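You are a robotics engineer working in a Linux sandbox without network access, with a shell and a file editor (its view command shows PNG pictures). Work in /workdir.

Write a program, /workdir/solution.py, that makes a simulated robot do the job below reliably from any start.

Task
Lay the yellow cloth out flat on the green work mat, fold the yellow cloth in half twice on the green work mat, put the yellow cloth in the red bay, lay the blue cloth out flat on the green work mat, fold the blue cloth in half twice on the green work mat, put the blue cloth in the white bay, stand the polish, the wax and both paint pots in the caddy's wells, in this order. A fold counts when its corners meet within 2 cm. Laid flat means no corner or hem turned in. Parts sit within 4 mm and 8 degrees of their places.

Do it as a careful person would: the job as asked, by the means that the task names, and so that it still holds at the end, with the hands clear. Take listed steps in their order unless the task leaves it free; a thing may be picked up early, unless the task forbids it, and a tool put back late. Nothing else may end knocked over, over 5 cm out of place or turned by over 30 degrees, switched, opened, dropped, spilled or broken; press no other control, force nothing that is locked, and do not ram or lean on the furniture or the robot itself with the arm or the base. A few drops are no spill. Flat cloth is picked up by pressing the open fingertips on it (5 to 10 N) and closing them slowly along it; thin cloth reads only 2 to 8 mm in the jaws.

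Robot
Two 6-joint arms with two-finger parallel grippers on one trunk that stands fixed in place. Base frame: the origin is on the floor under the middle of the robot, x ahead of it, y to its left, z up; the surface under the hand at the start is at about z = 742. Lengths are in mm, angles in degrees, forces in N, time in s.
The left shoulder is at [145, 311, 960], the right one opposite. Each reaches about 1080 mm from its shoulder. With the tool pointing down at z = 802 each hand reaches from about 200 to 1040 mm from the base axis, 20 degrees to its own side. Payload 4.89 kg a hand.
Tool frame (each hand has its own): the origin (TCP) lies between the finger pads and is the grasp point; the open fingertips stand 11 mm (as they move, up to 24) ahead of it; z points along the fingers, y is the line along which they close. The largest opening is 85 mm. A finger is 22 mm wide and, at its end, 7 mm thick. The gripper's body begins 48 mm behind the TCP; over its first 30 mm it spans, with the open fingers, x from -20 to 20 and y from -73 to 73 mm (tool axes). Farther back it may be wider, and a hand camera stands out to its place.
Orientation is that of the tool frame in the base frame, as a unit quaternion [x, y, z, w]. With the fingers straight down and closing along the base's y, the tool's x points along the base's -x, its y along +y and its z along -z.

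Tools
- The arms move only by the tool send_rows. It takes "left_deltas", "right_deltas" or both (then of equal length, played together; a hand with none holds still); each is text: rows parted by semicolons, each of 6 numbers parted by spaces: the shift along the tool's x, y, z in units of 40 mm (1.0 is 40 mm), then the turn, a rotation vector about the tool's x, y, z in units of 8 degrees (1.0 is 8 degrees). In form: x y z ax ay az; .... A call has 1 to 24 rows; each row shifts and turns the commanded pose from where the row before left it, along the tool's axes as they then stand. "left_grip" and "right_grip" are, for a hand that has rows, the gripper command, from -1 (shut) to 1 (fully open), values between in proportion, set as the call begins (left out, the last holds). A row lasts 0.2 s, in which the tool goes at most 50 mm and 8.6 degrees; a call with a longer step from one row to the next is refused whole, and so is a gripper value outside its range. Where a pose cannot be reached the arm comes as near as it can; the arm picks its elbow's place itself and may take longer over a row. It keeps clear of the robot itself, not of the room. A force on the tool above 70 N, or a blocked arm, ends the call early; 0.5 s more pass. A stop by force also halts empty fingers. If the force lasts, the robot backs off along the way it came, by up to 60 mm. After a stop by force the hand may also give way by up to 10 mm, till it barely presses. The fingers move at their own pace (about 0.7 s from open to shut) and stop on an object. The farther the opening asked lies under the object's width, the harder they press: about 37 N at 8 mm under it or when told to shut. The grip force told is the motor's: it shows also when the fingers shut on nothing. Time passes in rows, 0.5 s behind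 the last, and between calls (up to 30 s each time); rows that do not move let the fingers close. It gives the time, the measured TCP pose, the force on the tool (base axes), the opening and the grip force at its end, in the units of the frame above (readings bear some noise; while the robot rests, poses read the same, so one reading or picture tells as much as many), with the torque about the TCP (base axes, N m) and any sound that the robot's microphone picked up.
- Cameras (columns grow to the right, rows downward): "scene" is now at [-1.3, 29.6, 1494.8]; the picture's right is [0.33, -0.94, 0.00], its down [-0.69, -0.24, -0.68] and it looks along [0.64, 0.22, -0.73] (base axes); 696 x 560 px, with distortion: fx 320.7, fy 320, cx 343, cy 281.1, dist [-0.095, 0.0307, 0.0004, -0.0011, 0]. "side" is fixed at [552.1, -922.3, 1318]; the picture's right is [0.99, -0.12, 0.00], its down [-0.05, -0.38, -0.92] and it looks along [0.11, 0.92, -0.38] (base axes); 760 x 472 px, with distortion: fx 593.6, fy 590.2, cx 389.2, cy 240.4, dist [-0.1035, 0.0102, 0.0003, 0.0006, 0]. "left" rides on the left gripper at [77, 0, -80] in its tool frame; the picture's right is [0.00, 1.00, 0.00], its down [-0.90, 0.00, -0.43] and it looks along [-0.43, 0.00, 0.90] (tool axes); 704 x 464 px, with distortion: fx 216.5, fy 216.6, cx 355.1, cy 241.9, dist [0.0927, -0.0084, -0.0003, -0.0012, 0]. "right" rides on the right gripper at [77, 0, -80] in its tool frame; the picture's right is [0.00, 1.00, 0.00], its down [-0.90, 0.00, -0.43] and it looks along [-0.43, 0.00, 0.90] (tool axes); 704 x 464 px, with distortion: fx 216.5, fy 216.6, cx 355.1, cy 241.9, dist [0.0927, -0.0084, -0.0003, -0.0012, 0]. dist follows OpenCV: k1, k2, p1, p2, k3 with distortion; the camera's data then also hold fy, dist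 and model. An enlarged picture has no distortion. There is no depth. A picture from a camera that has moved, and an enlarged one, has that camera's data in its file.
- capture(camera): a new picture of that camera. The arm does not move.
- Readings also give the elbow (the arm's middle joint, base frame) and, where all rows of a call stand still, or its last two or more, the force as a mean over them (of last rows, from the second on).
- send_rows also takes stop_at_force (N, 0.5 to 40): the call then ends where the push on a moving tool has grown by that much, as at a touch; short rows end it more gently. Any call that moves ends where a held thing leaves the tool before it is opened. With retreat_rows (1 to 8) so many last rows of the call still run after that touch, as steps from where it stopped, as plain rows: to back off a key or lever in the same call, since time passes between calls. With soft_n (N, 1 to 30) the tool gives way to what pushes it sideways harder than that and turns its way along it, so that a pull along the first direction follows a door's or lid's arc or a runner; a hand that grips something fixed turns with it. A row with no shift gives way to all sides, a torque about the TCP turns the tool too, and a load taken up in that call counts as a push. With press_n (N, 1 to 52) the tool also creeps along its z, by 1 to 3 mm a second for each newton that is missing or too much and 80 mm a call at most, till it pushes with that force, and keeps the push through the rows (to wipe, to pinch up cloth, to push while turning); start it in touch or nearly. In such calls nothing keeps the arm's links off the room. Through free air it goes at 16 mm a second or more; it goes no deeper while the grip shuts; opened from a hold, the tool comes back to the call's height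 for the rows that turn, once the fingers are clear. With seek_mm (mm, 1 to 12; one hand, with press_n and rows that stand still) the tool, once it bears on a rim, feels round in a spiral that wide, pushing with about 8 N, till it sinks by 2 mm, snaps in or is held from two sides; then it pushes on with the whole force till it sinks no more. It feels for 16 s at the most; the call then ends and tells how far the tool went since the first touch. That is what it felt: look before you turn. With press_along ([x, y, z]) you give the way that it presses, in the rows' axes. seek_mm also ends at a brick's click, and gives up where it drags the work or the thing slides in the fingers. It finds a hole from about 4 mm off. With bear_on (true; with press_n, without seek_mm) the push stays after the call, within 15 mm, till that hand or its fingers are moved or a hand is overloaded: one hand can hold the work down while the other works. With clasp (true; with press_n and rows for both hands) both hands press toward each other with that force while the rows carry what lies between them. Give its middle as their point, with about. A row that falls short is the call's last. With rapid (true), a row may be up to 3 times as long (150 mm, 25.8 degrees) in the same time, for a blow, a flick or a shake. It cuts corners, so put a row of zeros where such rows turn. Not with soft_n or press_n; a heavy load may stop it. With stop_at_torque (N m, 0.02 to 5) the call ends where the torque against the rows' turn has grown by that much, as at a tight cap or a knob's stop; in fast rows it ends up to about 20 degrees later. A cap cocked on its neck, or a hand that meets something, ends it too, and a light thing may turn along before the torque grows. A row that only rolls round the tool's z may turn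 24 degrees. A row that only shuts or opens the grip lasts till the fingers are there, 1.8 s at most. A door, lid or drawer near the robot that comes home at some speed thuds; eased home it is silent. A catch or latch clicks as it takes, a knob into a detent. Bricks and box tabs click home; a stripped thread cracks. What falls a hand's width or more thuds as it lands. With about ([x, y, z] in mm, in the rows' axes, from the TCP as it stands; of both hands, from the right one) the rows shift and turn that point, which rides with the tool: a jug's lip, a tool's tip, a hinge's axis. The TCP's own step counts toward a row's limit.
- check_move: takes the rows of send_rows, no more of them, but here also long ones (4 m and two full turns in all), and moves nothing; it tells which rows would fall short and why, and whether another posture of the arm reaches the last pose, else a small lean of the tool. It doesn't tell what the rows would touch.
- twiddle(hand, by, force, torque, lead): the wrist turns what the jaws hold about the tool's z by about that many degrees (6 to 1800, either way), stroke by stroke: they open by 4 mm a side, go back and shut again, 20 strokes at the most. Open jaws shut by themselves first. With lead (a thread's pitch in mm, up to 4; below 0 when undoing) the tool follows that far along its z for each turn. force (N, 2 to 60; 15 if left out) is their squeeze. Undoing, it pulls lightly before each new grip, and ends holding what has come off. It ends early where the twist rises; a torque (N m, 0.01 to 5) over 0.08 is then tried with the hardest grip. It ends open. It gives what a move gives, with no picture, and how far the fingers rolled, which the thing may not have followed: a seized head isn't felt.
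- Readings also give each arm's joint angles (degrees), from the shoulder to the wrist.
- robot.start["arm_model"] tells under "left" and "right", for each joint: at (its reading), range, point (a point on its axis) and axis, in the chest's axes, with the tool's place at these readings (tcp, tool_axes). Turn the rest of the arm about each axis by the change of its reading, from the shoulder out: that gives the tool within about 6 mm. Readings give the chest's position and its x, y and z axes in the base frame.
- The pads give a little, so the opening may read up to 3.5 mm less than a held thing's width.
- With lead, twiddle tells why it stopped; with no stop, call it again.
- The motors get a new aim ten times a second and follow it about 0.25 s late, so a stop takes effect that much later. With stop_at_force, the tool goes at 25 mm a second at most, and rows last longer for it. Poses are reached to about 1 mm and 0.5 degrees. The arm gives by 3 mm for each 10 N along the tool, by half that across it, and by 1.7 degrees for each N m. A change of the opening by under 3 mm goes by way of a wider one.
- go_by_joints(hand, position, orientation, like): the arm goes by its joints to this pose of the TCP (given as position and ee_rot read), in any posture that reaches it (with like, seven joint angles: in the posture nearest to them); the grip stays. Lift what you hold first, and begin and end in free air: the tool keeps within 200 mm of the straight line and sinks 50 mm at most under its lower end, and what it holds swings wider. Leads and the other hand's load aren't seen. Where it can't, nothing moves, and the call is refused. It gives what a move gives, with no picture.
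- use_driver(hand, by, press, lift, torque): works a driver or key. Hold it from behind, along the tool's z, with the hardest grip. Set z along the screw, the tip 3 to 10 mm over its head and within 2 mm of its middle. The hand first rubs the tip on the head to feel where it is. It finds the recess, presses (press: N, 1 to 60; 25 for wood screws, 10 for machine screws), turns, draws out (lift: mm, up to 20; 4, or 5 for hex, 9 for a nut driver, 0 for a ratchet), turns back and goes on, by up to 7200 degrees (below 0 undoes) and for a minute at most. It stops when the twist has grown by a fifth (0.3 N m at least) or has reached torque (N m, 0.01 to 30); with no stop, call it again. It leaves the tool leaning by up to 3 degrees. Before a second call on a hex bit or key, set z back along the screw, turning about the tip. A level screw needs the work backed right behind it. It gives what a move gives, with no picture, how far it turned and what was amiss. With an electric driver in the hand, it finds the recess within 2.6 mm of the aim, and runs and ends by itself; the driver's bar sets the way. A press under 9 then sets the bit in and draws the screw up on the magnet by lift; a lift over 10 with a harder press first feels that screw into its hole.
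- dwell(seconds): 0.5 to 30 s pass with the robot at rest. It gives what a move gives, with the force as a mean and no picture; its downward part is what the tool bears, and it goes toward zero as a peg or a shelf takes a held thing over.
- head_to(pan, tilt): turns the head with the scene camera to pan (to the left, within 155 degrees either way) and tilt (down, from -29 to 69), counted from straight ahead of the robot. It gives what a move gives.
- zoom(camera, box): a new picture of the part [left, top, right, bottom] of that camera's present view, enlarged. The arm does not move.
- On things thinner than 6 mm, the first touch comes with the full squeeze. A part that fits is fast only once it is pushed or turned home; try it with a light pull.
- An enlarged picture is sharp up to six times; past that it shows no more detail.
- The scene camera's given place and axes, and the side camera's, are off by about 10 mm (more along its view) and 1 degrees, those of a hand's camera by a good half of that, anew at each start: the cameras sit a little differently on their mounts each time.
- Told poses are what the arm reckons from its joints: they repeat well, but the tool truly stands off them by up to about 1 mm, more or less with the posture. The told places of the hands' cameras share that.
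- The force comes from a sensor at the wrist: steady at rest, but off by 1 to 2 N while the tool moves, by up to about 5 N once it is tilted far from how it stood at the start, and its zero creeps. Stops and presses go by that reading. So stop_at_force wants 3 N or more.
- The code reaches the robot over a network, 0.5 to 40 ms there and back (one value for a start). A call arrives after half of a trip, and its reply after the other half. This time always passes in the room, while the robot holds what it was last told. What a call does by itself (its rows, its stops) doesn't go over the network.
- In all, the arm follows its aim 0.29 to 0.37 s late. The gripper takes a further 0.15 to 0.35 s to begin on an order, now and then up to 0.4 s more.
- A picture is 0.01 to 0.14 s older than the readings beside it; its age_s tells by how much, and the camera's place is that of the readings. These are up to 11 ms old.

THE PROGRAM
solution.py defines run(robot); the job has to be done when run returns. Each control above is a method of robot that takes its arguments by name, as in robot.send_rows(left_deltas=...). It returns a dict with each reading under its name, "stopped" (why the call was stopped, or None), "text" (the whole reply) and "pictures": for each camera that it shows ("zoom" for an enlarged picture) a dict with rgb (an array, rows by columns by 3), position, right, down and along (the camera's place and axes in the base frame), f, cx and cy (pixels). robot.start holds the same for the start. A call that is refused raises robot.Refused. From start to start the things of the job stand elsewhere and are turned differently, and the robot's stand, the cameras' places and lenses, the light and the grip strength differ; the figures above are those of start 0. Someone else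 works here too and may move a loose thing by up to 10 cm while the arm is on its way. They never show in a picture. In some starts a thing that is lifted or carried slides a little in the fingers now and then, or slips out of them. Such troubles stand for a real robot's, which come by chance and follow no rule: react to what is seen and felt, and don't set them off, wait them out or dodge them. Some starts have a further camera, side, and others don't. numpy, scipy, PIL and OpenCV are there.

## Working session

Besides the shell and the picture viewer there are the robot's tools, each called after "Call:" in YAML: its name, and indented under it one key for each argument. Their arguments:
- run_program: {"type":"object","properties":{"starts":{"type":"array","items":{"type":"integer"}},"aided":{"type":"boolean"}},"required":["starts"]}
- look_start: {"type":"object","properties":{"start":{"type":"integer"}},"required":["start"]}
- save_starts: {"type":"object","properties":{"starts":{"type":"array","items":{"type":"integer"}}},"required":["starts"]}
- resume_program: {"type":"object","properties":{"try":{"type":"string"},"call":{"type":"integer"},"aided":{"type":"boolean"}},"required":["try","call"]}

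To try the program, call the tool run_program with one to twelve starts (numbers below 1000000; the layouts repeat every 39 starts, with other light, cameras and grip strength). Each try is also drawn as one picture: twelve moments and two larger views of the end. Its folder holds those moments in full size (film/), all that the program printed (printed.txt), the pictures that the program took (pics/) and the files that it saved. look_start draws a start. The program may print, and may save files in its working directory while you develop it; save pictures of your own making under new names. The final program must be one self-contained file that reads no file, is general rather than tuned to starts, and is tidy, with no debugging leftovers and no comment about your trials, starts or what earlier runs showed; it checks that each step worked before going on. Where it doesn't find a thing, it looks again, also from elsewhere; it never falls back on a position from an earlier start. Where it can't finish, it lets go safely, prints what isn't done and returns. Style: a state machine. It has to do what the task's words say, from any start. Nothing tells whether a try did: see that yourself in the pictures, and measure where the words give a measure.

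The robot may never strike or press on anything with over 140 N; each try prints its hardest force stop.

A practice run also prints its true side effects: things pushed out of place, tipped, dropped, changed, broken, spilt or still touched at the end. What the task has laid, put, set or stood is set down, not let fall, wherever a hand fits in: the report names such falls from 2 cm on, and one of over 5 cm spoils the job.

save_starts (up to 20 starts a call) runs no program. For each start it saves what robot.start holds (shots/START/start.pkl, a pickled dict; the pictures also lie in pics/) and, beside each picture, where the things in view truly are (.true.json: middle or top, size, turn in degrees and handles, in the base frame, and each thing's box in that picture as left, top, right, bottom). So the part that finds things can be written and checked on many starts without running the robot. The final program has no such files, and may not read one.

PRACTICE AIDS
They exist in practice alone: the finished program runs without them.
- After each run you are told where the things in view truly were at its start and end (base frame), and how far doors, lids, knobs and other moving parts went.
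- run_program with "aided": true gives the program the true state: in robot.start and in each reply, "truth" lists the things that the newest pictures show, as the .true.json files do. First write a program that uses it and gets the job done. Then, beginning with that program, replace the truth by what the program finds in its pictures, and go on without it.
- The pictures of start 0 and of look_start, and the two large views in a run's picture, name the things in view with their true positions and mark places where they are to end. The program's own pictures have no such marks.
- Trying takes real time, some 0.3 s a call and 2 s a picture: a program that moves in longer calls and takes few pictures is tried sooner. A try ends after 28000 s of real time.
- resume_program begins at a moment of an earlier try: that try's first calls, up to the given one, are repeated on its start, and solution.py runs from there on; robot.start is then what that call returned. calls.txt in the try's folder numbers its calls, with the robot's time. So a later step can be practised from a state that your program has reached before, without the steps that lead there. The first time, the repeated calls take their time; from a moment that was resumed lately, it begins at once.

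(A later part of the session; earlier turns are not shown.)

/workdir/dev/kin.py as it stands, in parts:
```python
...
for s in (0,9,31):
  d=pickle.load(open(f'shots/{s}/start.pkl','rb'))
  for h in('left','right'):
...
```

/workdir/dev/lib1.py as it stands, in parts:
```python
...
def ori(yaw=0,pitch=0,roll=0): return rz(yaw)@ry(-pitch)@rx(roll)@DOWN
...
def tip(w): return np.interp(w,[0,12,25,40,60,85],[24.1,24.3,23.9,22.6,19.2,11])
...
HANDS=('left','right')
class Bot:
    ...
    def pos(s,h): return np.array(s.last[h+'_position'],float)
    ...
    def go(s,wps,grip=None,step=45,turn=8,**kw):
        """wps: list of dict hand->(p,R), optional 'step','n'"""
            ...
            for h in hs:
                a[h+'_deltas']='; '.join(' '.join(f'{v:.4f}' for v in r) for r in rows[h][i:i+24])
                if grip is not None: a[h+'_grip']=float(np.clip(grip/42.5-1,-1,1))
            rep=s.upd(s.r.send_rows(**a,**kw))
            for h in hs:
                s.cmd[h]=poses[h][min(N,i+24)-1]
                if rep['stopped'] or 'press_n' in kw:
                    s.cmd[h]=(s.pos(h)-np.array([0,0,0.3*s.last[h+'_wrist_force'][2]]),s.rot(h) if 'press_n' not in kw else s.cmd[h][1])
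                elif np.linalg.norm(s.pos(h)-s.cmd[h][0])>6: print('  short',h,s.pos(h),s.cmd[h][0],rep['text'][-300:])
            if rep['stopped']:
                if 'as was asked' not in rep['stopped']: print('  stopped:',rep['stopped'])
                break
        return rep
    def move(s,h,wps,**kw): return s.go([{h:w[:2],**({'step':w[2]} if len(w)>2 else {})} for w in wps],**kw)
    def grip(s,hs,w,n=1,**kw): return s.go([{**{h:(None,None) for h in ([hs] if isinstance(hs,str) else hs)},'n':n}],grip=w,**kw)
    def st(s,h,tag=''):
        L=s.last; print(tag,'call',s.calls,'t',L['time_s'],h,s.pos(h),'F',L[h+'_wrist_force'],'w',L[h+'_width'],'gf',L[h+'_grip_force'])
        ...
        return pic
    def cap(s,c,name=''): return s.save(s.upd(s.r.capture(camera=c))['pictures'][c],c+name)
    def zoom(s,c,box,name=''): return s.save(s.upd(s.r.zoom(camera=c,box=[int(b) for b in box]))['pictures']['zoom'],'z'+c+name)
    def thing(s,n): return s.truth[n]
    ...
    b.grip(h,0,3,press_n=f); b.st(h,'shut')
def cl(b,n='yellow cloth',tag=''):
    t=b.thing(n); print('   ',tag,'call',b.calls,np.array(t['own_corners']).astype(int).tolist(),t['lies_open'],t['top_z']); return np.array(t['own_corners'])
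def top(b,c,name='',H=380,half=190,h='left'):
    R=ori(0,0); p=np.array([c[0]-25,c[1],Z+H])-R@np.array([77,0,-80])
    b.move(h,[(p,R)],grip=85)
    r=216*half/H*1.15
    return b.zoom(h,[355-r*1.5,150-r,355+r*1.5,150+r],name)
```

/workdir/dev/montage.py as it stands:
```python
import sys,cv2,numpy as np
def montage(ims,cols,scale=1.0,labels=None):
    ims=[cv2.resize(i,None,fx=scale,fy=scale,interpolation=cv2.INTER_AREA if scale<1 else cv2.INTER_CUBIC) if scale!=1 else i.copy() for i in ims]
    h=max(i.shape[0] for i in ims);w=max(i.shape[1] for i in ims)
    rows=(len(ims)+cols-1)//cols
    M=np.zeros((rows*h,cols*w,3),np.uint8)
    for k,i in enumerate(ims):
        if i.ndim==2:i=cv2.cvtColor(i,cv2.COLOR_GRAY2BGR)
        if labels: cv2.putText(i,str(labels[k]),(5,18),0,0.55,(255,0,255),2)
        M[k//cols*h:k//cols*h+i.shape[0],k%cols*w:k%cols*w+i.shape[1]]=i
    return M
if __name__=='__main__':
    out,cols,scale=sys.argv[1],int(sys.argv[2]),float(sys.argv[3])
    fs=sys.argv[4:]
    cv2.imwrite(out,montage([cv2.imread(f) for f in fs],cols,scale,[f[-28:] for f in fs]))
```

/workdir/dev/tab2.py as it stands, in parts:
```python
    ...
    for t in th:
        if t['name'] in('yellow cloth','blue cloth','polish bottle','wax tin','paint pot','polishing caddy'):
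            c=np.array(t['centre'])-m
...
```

View /tmp/m.png

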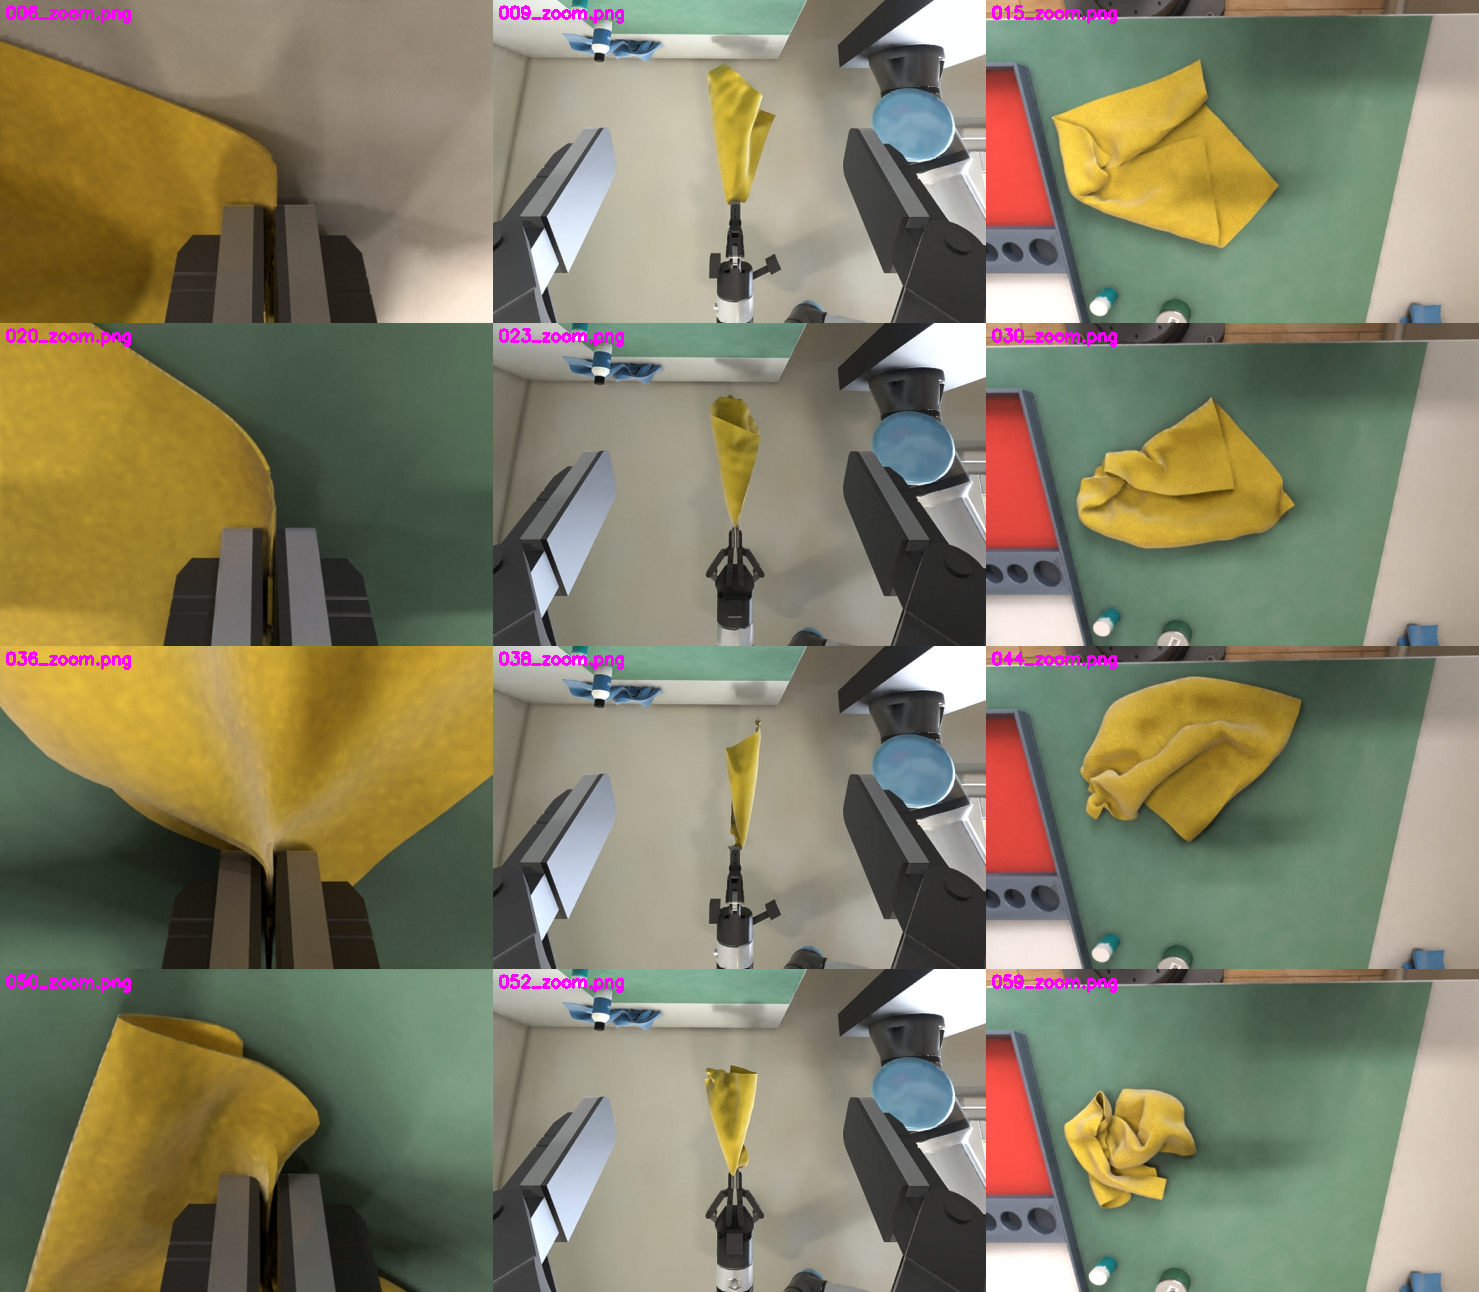

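```bash
cd /workdir; cat > dev/last.sh <<'E'
#!/bin/bash
# usage: last.sh rundir cols scale [sed-range]
cd /workdir/runs/$1/pics
python3 /workdir/dev/montage.py /tmp/m.png $2 $3 $(ls *.png | sort -n | grep -v '^000_' | sed -n "${4:-1,999p}")
E
dev/last.sh 005_start34 3 0.7; head -c 2500 runs/005_start6/printed.txt
```

```text
     call 1 [[378, 620, 741], [410, 542, 741], [470, 459, 741], [565, 569, 742]] 0.29 790.0
corner 3 off 90 yaw -80.0737544933483 diag dir -170.0737544933483 -> after -90.0
shut call 4 t 10.3 left [549.2 566.1 765.4] F [-1.2, -0.6, 7.7] w 2.0 gf 21.7
    hang call 7 [[339, 540, 926], [467, 460, 811], [397, 504, 917], [443, 506, 1104]] 0.18 1126.0
    laid call 12 [[346, 223, 743], [472, 312, 749], [418, 225, 746], [440, 115, 745]] 0.5 772.0
corner 1 off 90 yaw -7.174324236482306 diag dir -97.1743242364823 -> after 0.0
shut call 15 t 30.7 left [470.6 296.2 767.4] F [-8.3, -0.4, 32.6] w 2.0 gf 21.7
  short left [ 439.6  495.3 1149.9] [ 440.  495. 1142.] rce: 0.1
right_joint angles: [-5.3, -7.7, 0.0, 131.0, 116.8, 40.1, -98.6]
right_elbow: [4.1, -408.0, 1381.1]
left joints allow a turn about the tool's z of: [230.0, -110.0]
chest position: [-0.1, 0.0, 960.1]
chest axes: [[1.0, 0.0, 0.0], [0.0, 1.0, 0.0], [0.0, 0.0, 1.0]]
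head pan, tilt: [23.9, 53.7]
    hang call 18 [[381, 470, 928], [439, 499, 1134], [454, 601, 930], [456, 518, 818]] 0.15 1134.0
  short left [439.2 100.7 782.1] [440. 100. 774.] orce: 0.1
right_joint angles: [-5.3, -7.7, 0.0, 131.0, 116.8, 40.1, -98.7]
right_elbow: [4.1, -408.0, 1381.1]
left joints allow a turn about the tool's z of: [290.0, -60.0]
chest position: [-0.1, 0.0, 960.1]
chest axes: [[1.0, 0.0, 0.0], [0.0, 1.0, 0.0], [0.0, 0.0, 1.0]]
head pan, tilt: [23.9, 53.7]
  short left [438.7 100.4 782.1] [440. 100. 774.] orce: 0.0
right_joint angles: [-5.3, -7.7, 0.0, 131.0, 116.8, 40.1, -98.6]
right_elbow: [4.1, -408.0, 1381.1]
left joints allow a turn about the tool's z of: [290.0, -60.0]
chest position: [-0.1, 0.0, 960.1]
chest axes: [[1.0, 0.0, 0.0], [0.0, 1.0, 0.0], [0.0, 0.0, 1.0]]
head pan, tilt: [23.9, 53.7]
  short left [438.3  86.  842. ] [440.  85. 834.] .2
right_joint angles: [-5.3, -7.7, 0.0, 131.0, 116.8, 40.1, -98.7]
right_elbow: [4.1, -408.0, 1381.1]
left joints allow a turn about the tool's z of: [290.0, -60.0]
chest position: [-0.2, 0.0, 960.1]
chest axes: [[1.0, 0.0, 0.0001], [0.0, 1.0, 0.0], [-0.0001, 0.0, 1.0]]
head pan, tilt: [23.9, 53.7]
  short left [ 490.7  265.6 1049.5] [ 492.  265. 1042.] rce: 0.1
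right_joint angles: [-5.3, -7.7, 0.0, 131.0, 116.8, 40.1, -98.6]
right_elbow: [4.1, -408.0, 1381.1]
left joints allow a turn about the tool's z of: [170.0, -170.0]
chest position: [-0.1, 0.0, 960.1]
chest axes: [[1.0, 0.0, 0.0], [0.0, 1.0, 0.0], [0.0, 0.0, 1.0]]
head pan, tilt: [23.9, 53.7]
    laid call 23 [[419, 148, 7
```

View /tmp/m.png

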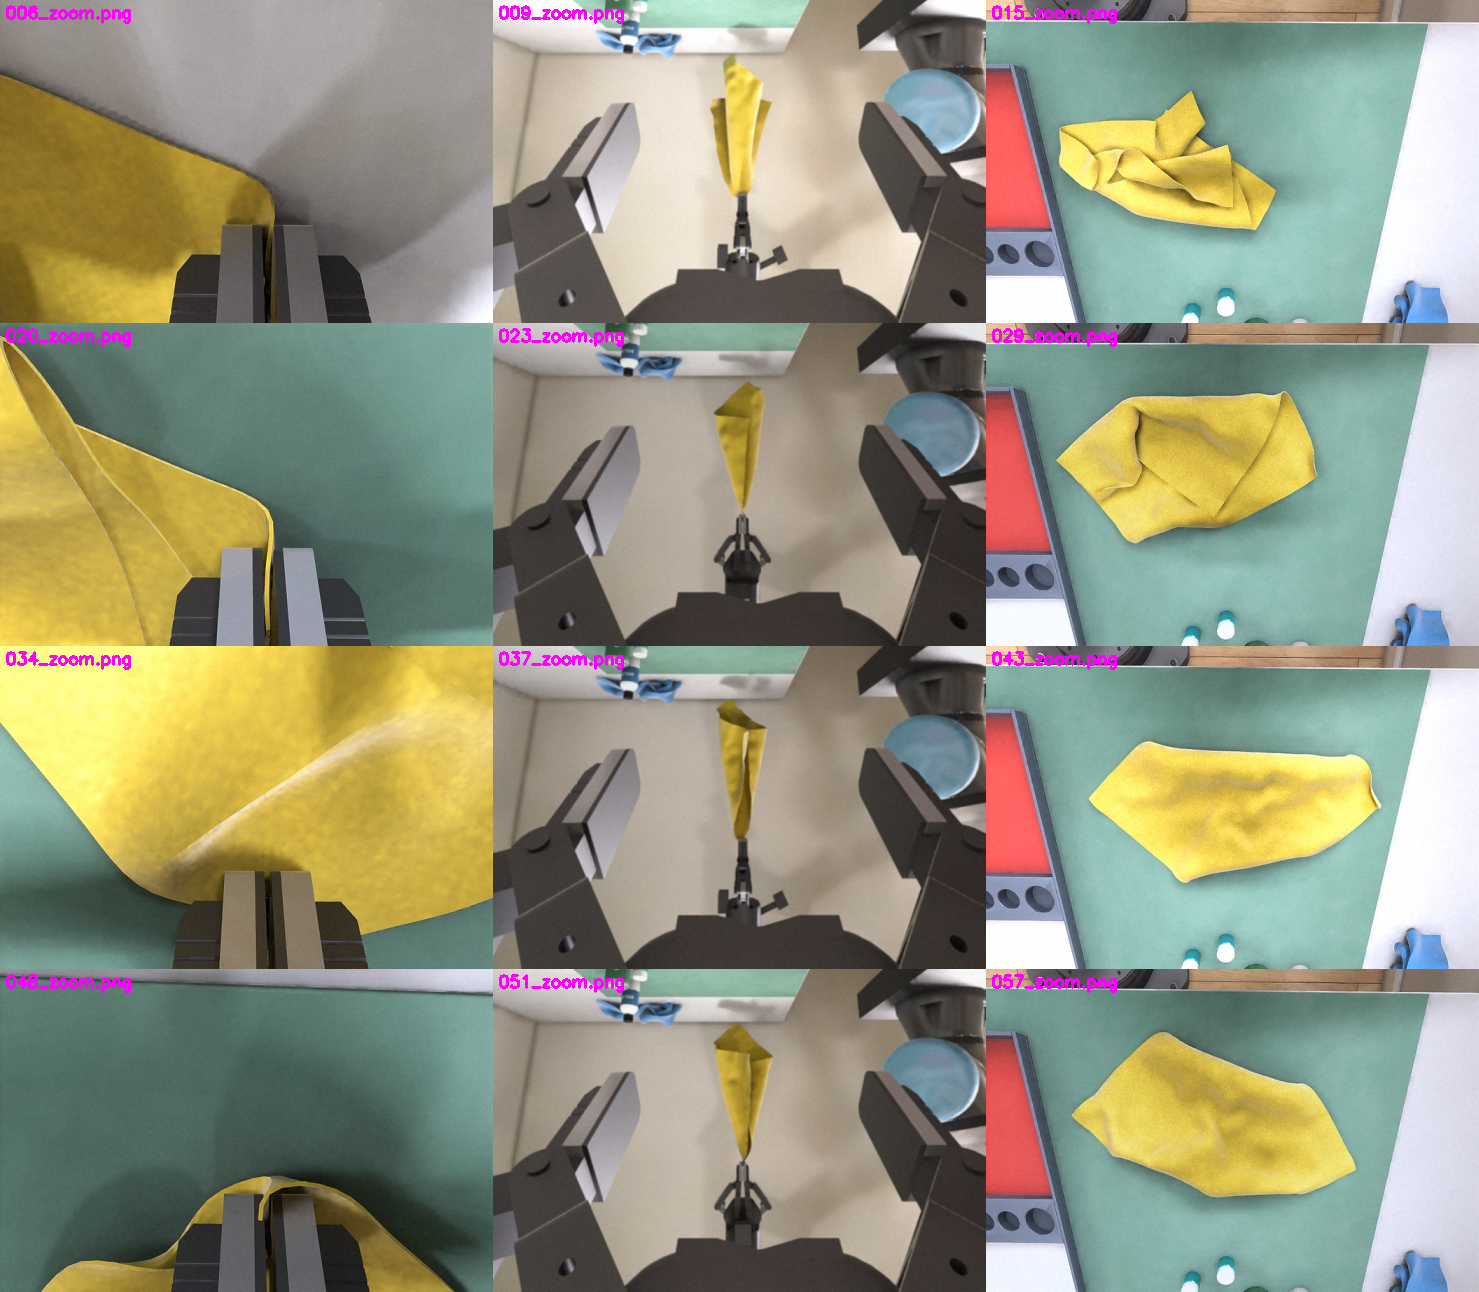

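View /workdir/runs/005_start34/pics/009_zoom.png

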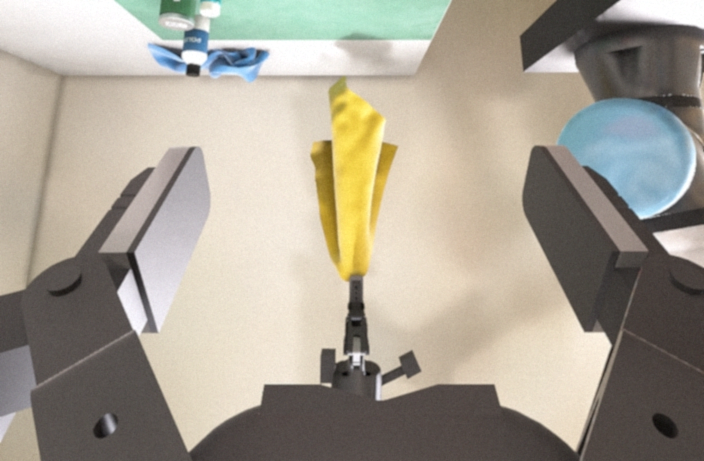

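```bash
cd /workdir; cat > dev/vis.py <<'E'
import numpy as np,cv2
def project(p,P):
    P=np.asarray(P,float)-p['position']; x=P@p['right'];y=P@p['down'];z=P@p['along'];x=x/z;y=y/z
    if 'dist' in p:
        k1,k2,p1,p2,k3=p['dist'];r=x*x+y*y;k=1+k1*r+k2*r*r+k3*r**3
        x,y=x*k+2*p1*x*y+p2*(r+2*x*x),y*k+p1*(r+2*y*y)+2*p2*x*y
    return np.stack([x*p['f']+p['cx'],y*p.get('fy',p['f'])+p['cy']],-1)
def ortho(p,c,half,z,s=1.0):
    # rows: x, cols: y
    hx,hy=(half,half) if np.isscalar(half) else half
    X,Y=np.meshgrid(np.arange(-hx,hx,s)+c[0],np.arange(-hy,hy,s)+c[1],indexing='ij')
    uv=project(p,np.stack([X,Y,np.full_like(X,z)],-1)).astype(np.float32)
    return cv2.remap(np.ascontiguousarray(p['rgb'][...,::-1]),uv[...,0],uv[...,1],cv2.INTER_CUBIC)
E
cat > /tmp/a.py <<'E'
import sys;sys.path.insert(0,'/workdir/dev')
from vis import *; from montage import montage
import pickle,json
for N in('yellow cloth','blue cloth'):
    ims=[];lab=[]
    for s in range(39):
        d=pickle.load(open(f'shots/{s}/start.pkl','rb'))
        t=[t for t in json.load(open(f'shots/{s}/pics/000_left.true.json'))['things'] if t['name']==N][0]
        c=t['centre'];im=ortho(d['pictures']['left'],c,150,746)
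        for k,q in enumerate(t['own_corners']):
            u=(int(q[1]-c[1]+150),int(q[0]-c[0]+150));cv2.circle(im,u,3,(0,0,255),-1);cv2.putText(im,f'{k}:{q[2]-741:.0f}',(u[0]+4,u[1]),0,0.45,(0,0,200),1)
        ims.append(im);lab.append(s)
    cv2.imwrite(f'/tmp/{N[0]}.png',montage(ims,8,0.8,lab))
E
python3 /tmp/a.py
```

```text
(no output)
```

View /tmp/y.png

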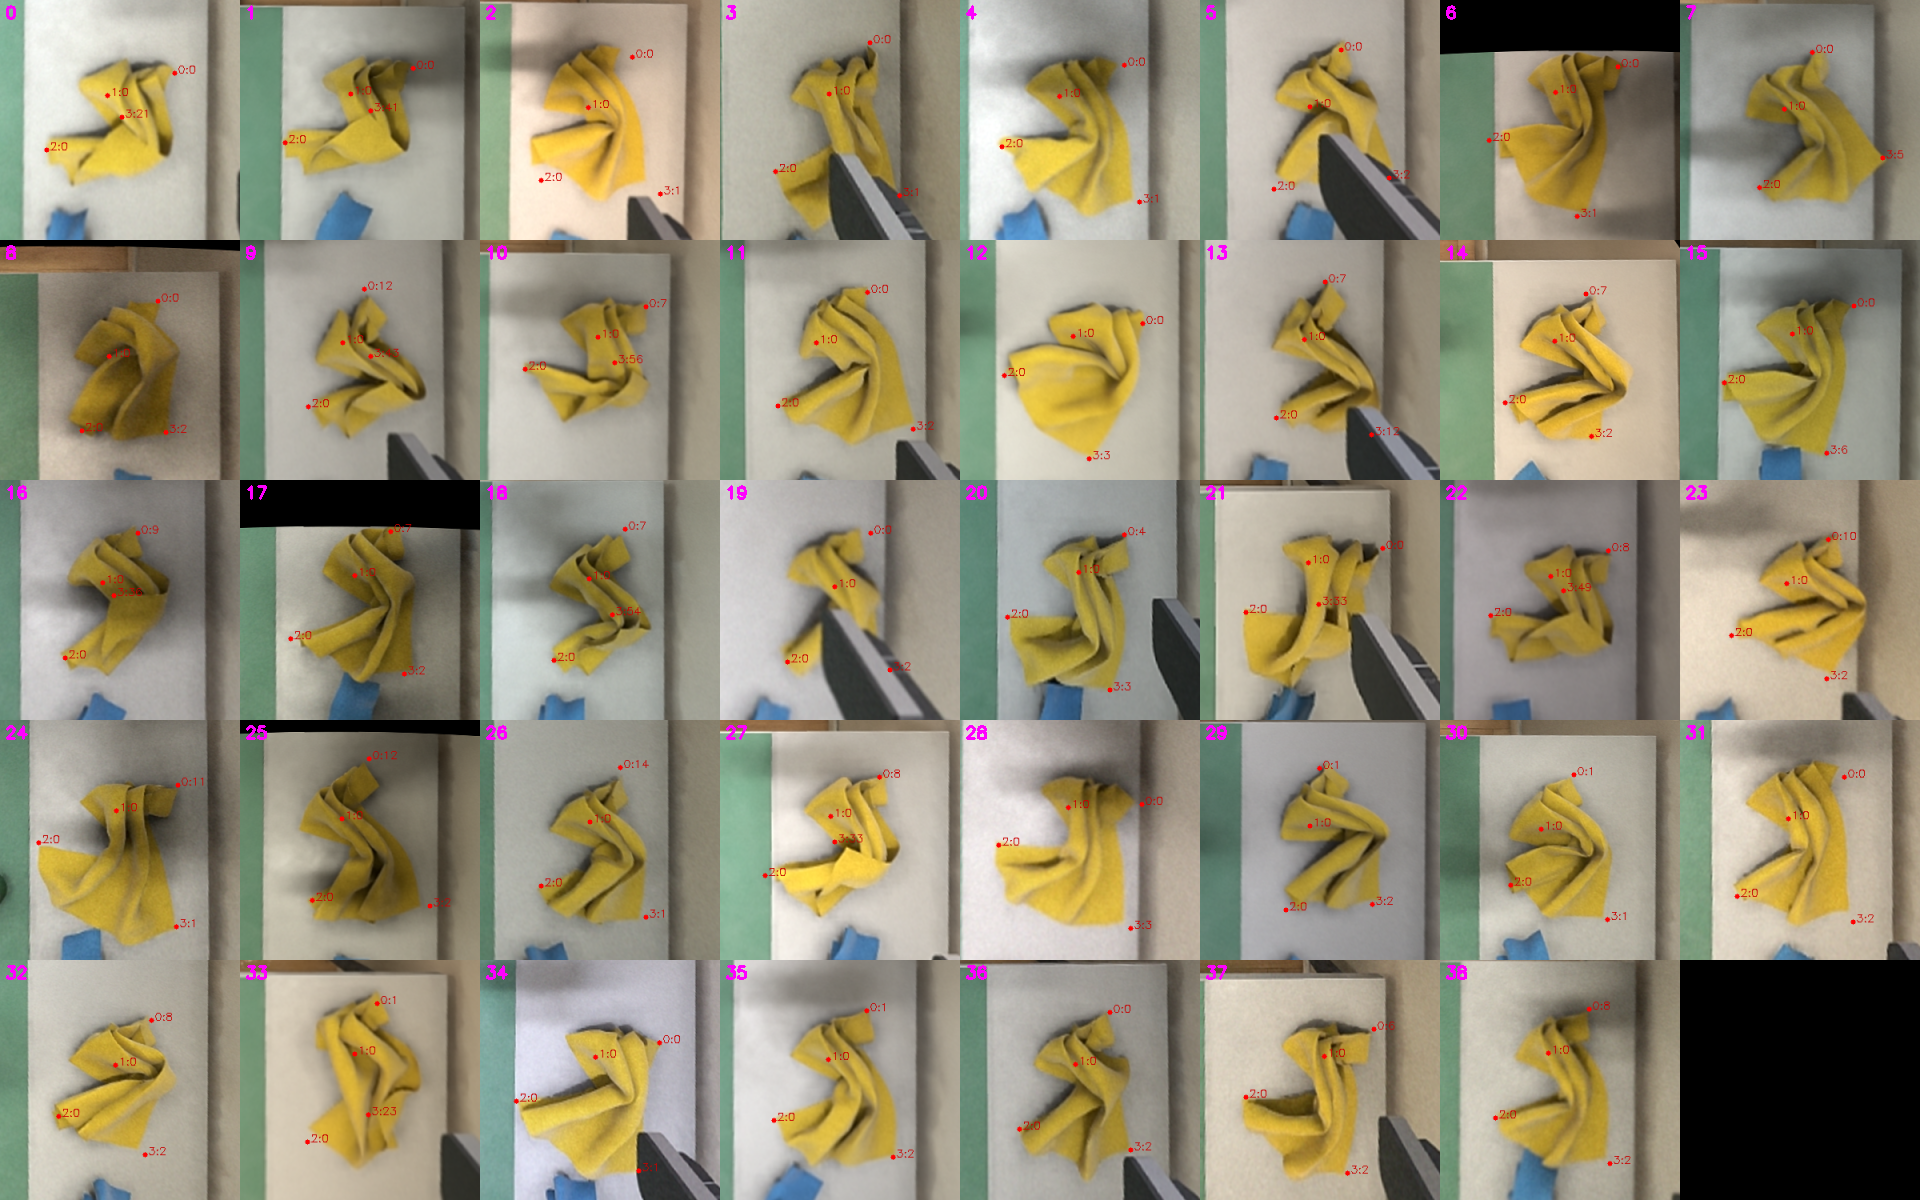

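View /tmp/b.png

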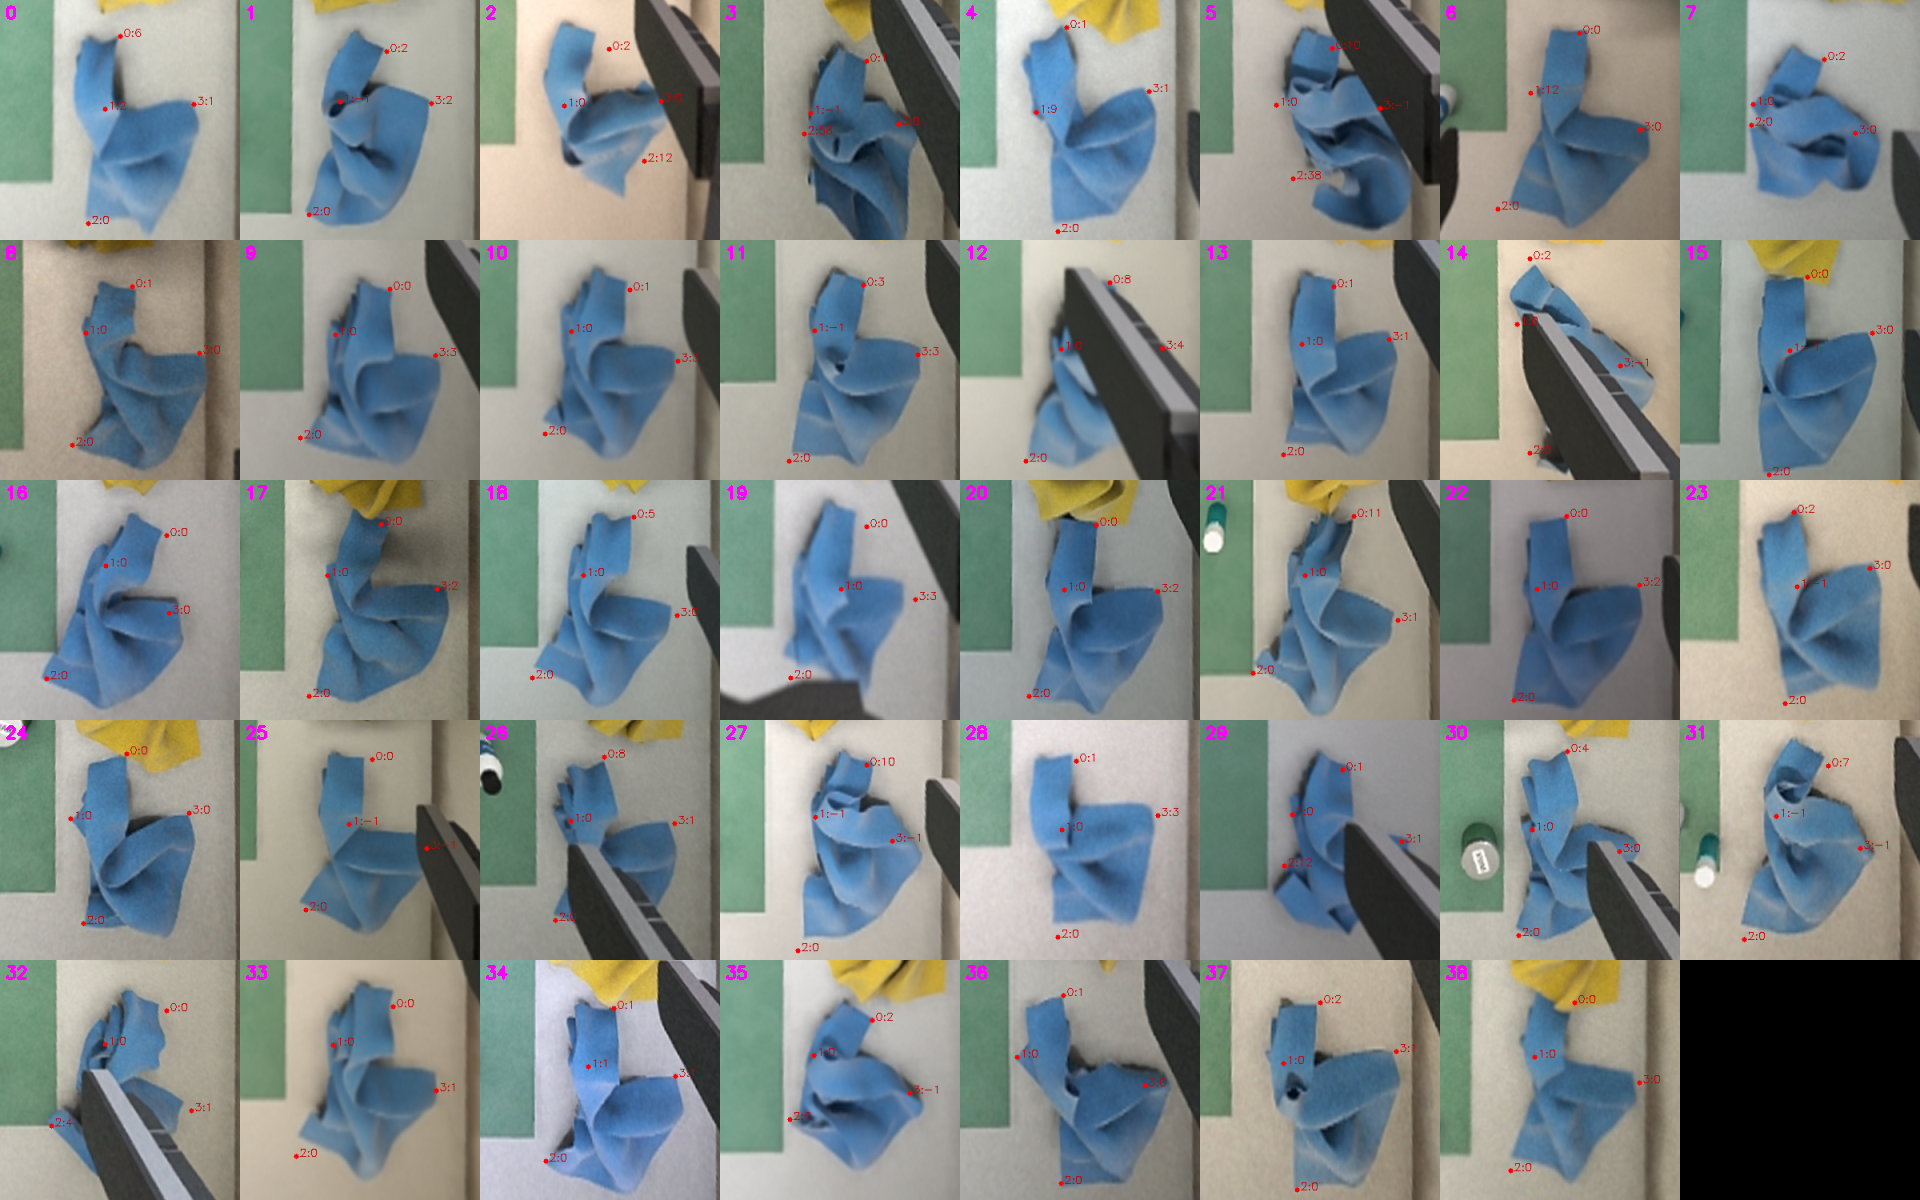

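```bash
cd /workdir; sed -n 8,14p runs/005_start6/calls.txt; python3 - <<'E'
s=open('/workdir/dev/lib1.py').read()
s=s.replace("""elif np.linalg.norm(s.pos(h)-s.cmd[h][0])>6: print('  short',h,s.pos(h),s.cmd[h][0],rep['text'][-300:])""","""elif np.linalg.norm(s.pos(h)-s.cmd[h][0])>2.5:
                    if np.linalg.norm(s.pos(h)-s.cmd[h][0])>6: print('  short',h,s.pos(h),s.cmd[h][0],[l for l in rep['text'].split('\\n') if not l.startswith(('left_','right_','chest','head','time')) and 'joints allow' not in l])
                    s.cmd[h]=(s.pos(h),s.cmd[h][1])""")
s+='''
def pinch2(b,G,w=36,z=Z,f=7):
    b.go([{h:([g[0],g[1],z+100],ori(y)) for h,(g,y) in G.items()},{**{h:([g[0],g[1],z+tip(w)+6],None) for h,(g,y) in G.items()},'step':25}],grip=w)
    b.grip(list(G),None,4,press_n=f)
    for h in G: b.st(h,'press')
    b.grip(list(G),0,3,press_n=f)
    for h in G: b.st(h,'shut')
'''
open('/workdir/dev/lib1.py','w').write(s)
E
cat > dev/e4.py <<'E'
def run(robot):
    b=Bot(robot); N='yellow cloth'; b.cap('left'); m=np.array(b.thing('green work mat')['top'])
    C=cl(b)
    # corner 0 at (346,223): edges run to +x(+y) and to -y(+x); corner 1 at (472,312): edges to (-1,-1) and (1,-1)
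    pinch2(b,{'right':(C[0,:2]+[13,-9],97),'left':(C[1,:2]+[0,-16],-135)})
    yc=m[1]+70; x1=m[0]+80
    P=lambda x,z,hw=108,R=True:{'left':([x,yc+hw,Z+z],ori(-90)),'right':([x,yc-hw,Z+z],ori(90))}
    b.go([{h:(b.cmd[h][0]+[0,0,120],None) for h in HANDS},P(x1-60,310,85)],step=30)
    for hw in (95,102,107,111):
        b.go([P(x1-60,310,hw)]); b.st('left'); b.st('right')
    b.zoom('scene',[230,120,530,360]); cl(b,N,'hang'); b.cap('left')
    hw=108
    b.go([P(x1,285,hw)],step=15)
    W=[P(x1-240*np.sin(np.radians(a))-25*a/90,30+222*np.cos(np.radians(a))) for a in np.linspace(0,90,7)]
    b.go(W,step=20)
    b.grip(HANDS,30)
    b.go([{h:(b.cmd[h][0]+[-15,0,60],None) for h in HANDS},{'right':([m[0]-100,m[1]-250,950],None)}])
    top(b,[x1-140,yc]); cl(b,N,'laid')
E
cat dev/lib1.py dev/e4.py > solution.py
```

```text
8 19.1 s send_rows
9 20.4 s send_rows
10 21.5 s send_rows
11 24.6 s send_rows
12 24.6 s zoom
13 27.1 s send_rows
14 28.6 s send_rows
```

Call:
resume_program:
  try: "005_start6"
  call: 12
  aided: true

```text
start 6: the program ran to its end; ended at 55 s after 18 calls; force stops 0; side effects: none; picture: runs/006_start6/film.png
truly, at the start (base frame, mm): yellow cloth middle [445.0, 548.0, 756.0], its own corners [[378.0, 620.0, 741.0], [410.0, 542.0, 741.0], [470.0, 459.0, 741.0], [565.0, 569.0, 742.0]], 29% lying open; green work mat top [540.0, 145.0, 742.0], turned -90.0 degrees; red bay top [439.0, -47.0, 746.0], turned -90.0 degrees; blue cloth middle [748.0, 534.0, 754.0], its own corners [[639.0, 558.0, 741.0], [714.0, 497.0, 753.0], [859.0, 456.0, 741.0], [760.0, 634.0, 741.0]], 35% lying open; white bay top [667.0, -47.0, 746.0], turned -90.0 degrees; polish bottle middle [725.0, 375.0, 786.0], turned -119.0 degrees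; wax tin middle [653.0, 173.0, 760.0], turned -26.0 degrees; paint pot middle [712.0, 249.0, 762.0], turned 156.0 degrees; paint pot middle [625.0, 79.0, 762.0], turned 110.0 degrees; polishing caddy middle [553.0, -47.0, 752.0], turned -90.0 degrees
truly, at the end (base frame, mm): yellow cloth middle [499.0, 299.0, 749.0], its own corners [[511.0, 336.0, 743.0], [332.0, 311.0, 751.0], [543.0, 394.0, 743.0], [632.0, 262.0, 743.0]], 64% lying open; green work mat top [540.0, 145.0, 742.0], turned -90.0 degrees; red bay top [439.0, -47.0, 746.0], turned -90.0 degrees; blue cloth middle [748.0, 534.0, 754.0], its own corners [[639.0, 558.0, 741.0], [714.0, 497.0, 753.0], [859.0, 456.0, 741.0], [760.0, 634.0, 741.0]], 35% lying open; white bay top [667.0, -47.0, 746.0], turned -90.0 degrees; polish bottle middle [725.0, 375.0, 786.0], turned -119.0 degrees; wax tin middle [653.0, 173.0, 760.0], turned -26.0 degrees; paint pot middle [712.0, 249.0, 762.0], turned 156.0 degrees; paint pot middle [625.0, 79.0, 762.0], turned 110.0 degrees; polishing caddy middle [553.0, -47.0, 752.0], turned -90.0 degrees; instruction sheet middle [435.0, -300.0, 750.0], its own corners [[323.0, -237.0, 750.0], [338.0, -385.0, 750.0], [547.0, -363.0, 750.0], [532.0, -215.0, 750.0]], 100% lying open; parts scale tare button middle [629.0, -455.0, 769.0], slid to -0.0 (shut 0.0, open 2.0); parts scale middle [715.0, -400.0, 759.0], turned -90.0 degrees
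truly, parts that move: parts scale tare button slides from 0 (shut) to 2 (open) mm: -0 at the start, -0 to -0 on the way, -0 at the end
     call 1 [[346, 223, 743], [472, 312, 749], [418, 225, 746], [440, 115, 745]] 0.5 772.0
press call 3 t 30.9 right [360.1 212.7 766.4] F [0.6, -1.1, 9.5] w 36.9 gf 1.7
press call 3 t 30.9 left [472.7 295.3 766.2] F [-1.0, 0.0, 4.8] w 36.0 gf 0.3
shut call 4 t 33.0 right [360.5 213.2 767.7] F [1.0, 0.7, 7.0] w 0.0 gf 17.7
shut call 4 t 33.0 left [471.9 294.9 767.6] F [1.2, 0.1, 3.2] w 2.0 gf 22.1
  stopped: stopped in row 3 (right hand): the held thing left the tool; the commanded pose is now the measured one
 call 6 t 37.4 left [ 557.3  308.5 1052.1] F [0.0, 0.1, -0.3] w 2.0 gf 21.8
 call 6 t 37.4 right [ 558.3  119.5 1050.7] F [0.3, -0.5, -0.3] w 0.0 gf 17.9
 call 7 t 38.3 left [ 559.9  317.5 1052.2] F [-0.1, 0.1, -0.8] w 2.0 gf 21.9
 call 7 t 38.3 right [ 558.8  111.9 1050.8] F [-0.1, 0.0, 0.1] w 0.0 gf 18.1
 call 8 t 39.2 left [ 560.2  322.1 1052.1] F [-0.3, -0.2, -0.1] w 2.0 gf 22.1
 call 8 t 39.2 right [ 558.6  107.6 1050.8] F [0.0, -0.1, -0.5] w 0.0 gf 18.0
 call 9 t 40.2 left [ 560.3  326.6 1052.2] F [-0.1, -0.4, -0.4] w 2.0 gf 21.4
 call 9 t 40.2 right [ 558.5  103.6 1050.7] F [-0.1, 0.1, -0.6] w 0.0 gf 18.0
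    hang call 10 [[541, 335, 822], [560, 321, 1049], [571, 415, 818], [624, 255, 743]] 0.16 1049.0
    laid call 18 [[511, 336, 743], [332, 311, 751], [543, 394, 743], [632, 262, 743]] 0.64 770.0
```

```bash
cd /workdir; dev/last.sh $(ls runs | tail -1) 2 1
```

```text
(no output)
```

View /tmp/m.png

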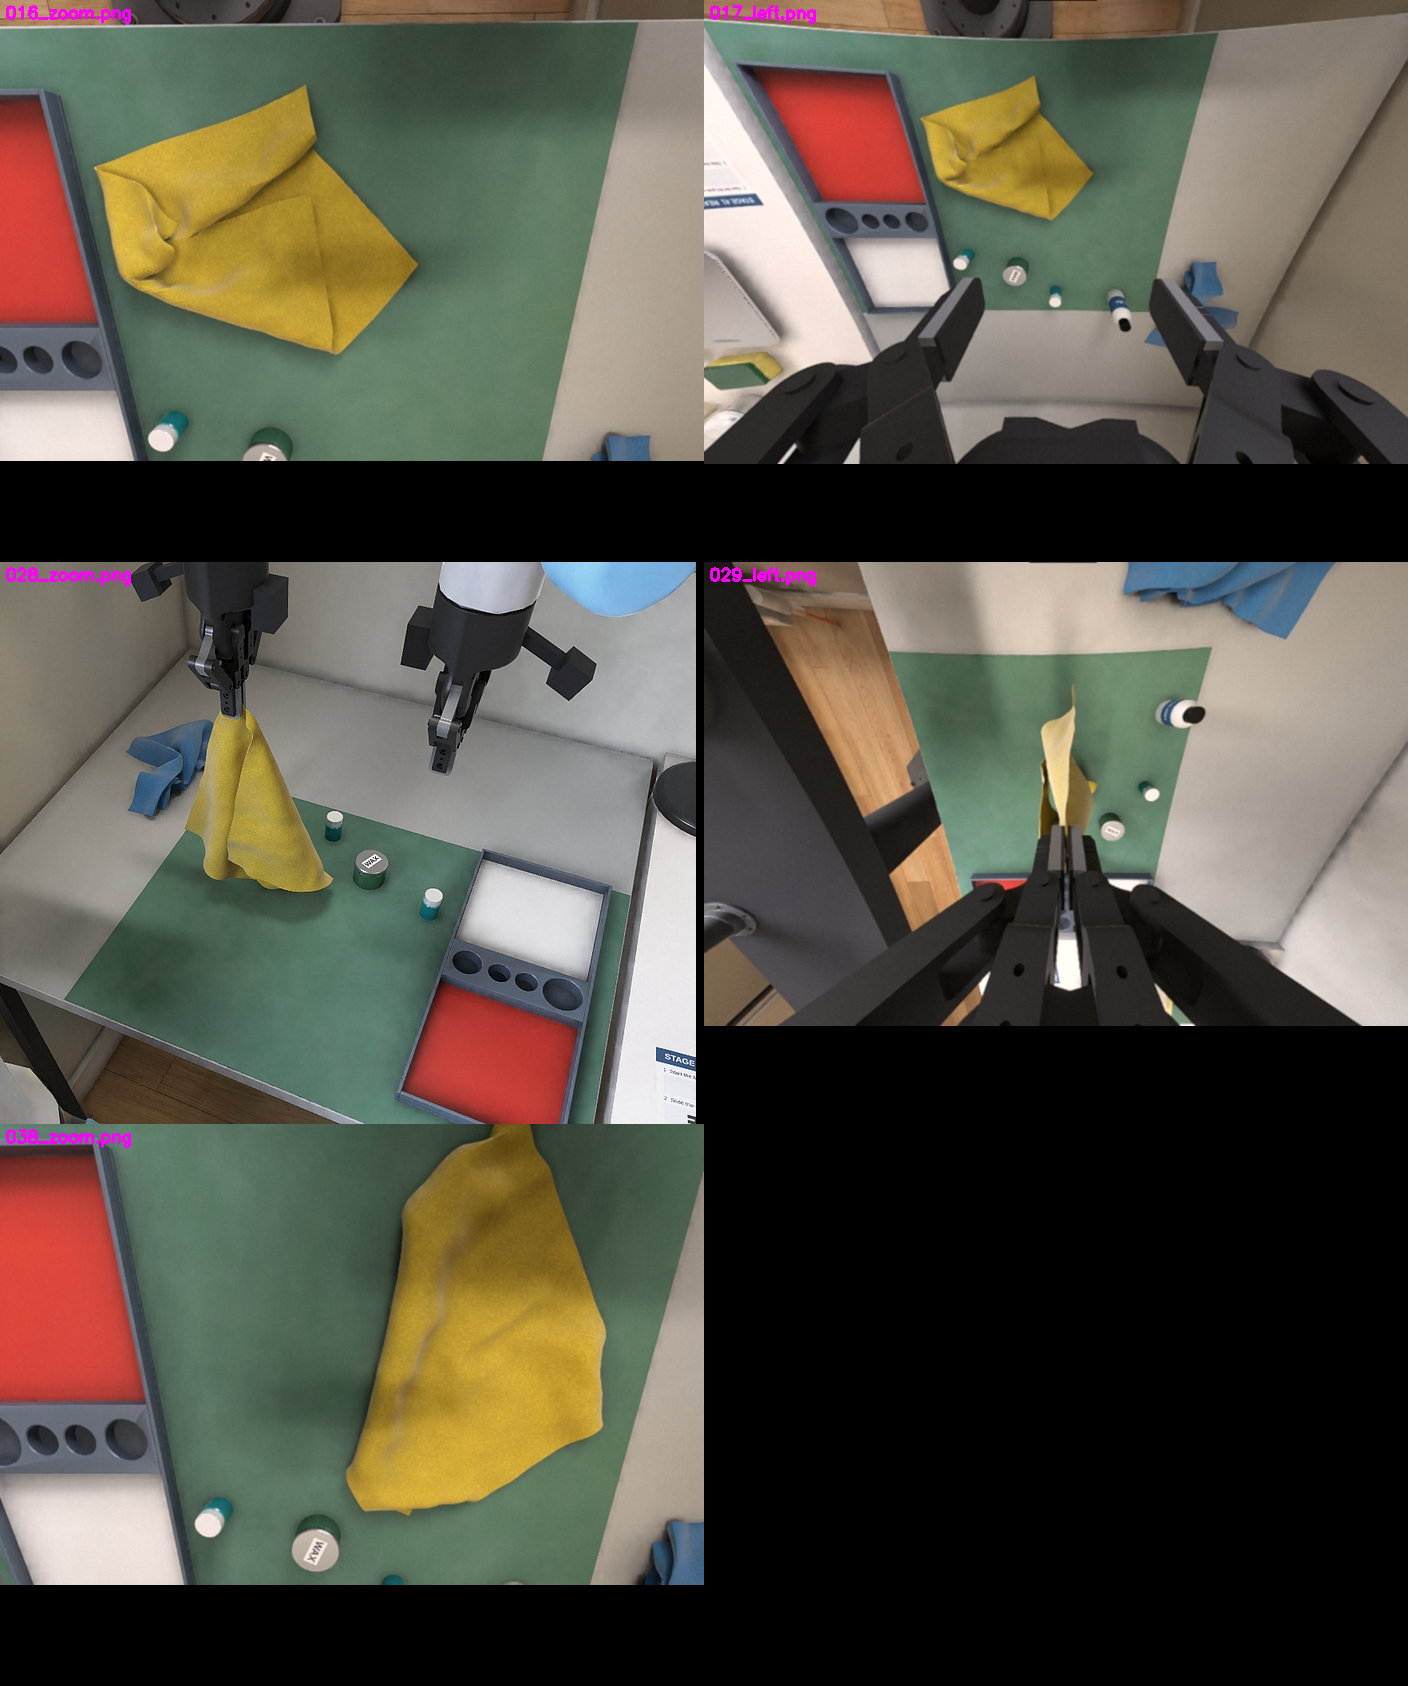

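```bash
cd /workdir; cat > dev/e4.py <<'E'
def run(robot):
    b=Bot(robot); N='yellow cloth'; b.cap('left'); m=np.array(b.thing('green work mat')['top'])
    C=cl(b)
    for off,w in (([18,-12],50),([10,-12],50),([22,-12],36)):
        pinch2(b,{'right':(C[0,:2]+off,97)},w=w)
        b.zoom('right',[280,200,430,300]); C=cl(b)
        if b.last['right_width']>0.8: break
        b.grip('right',20); b.move('right',[(b.cmd['right'][0]+[0,0,40],None)]); b.cap('right'); C=cl(b)
    pinch2(b,{'left':(C[1,:2]+[0,-16],-135)})
    yc=m[1]+70; x1=m[0]+80
    P=lambda x,z,hw=108,R=True:{'left':([x,yc+hw,Z+z],ori(-90)),'right':([x,yc-hw,Z+z],ori(90))}
    b.go([{h:(b.cmd[h][0]+[0,0,120],None) for h in HANDS},P(x1-60,310,85)],step=30)
    for hw in (95,102,107,111):
        b.go([P(x1-60,310,hw)]); b.st('left'); b.st('right')
    b.zoom('scene',[230,120,530,360]); cl(b,N,'hang'); b.cap('left')
    hw=108
    b.go([P(x1,285,hw)],step=15)
    W=[P(x1-240*np.sin(np.radians(a))-25*a/90,30+222*np.cos(np.radians(a))) for a in np.linspace(0,90,7)]
    b.go(W,step=20)
    b.grip(HANDS,30)
    b.go([{h:(b.cmd[h][0]+[-15,0,60],None) for h in HANDS},{'right':([m[0]-100,m[1]-250,950],None)}])
    top(b,[x1-140,yc]); cl(b,N,'laid')
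E
cat dev/lib1.py dev/e4.py > solution.py
```

```text
(no output)
```

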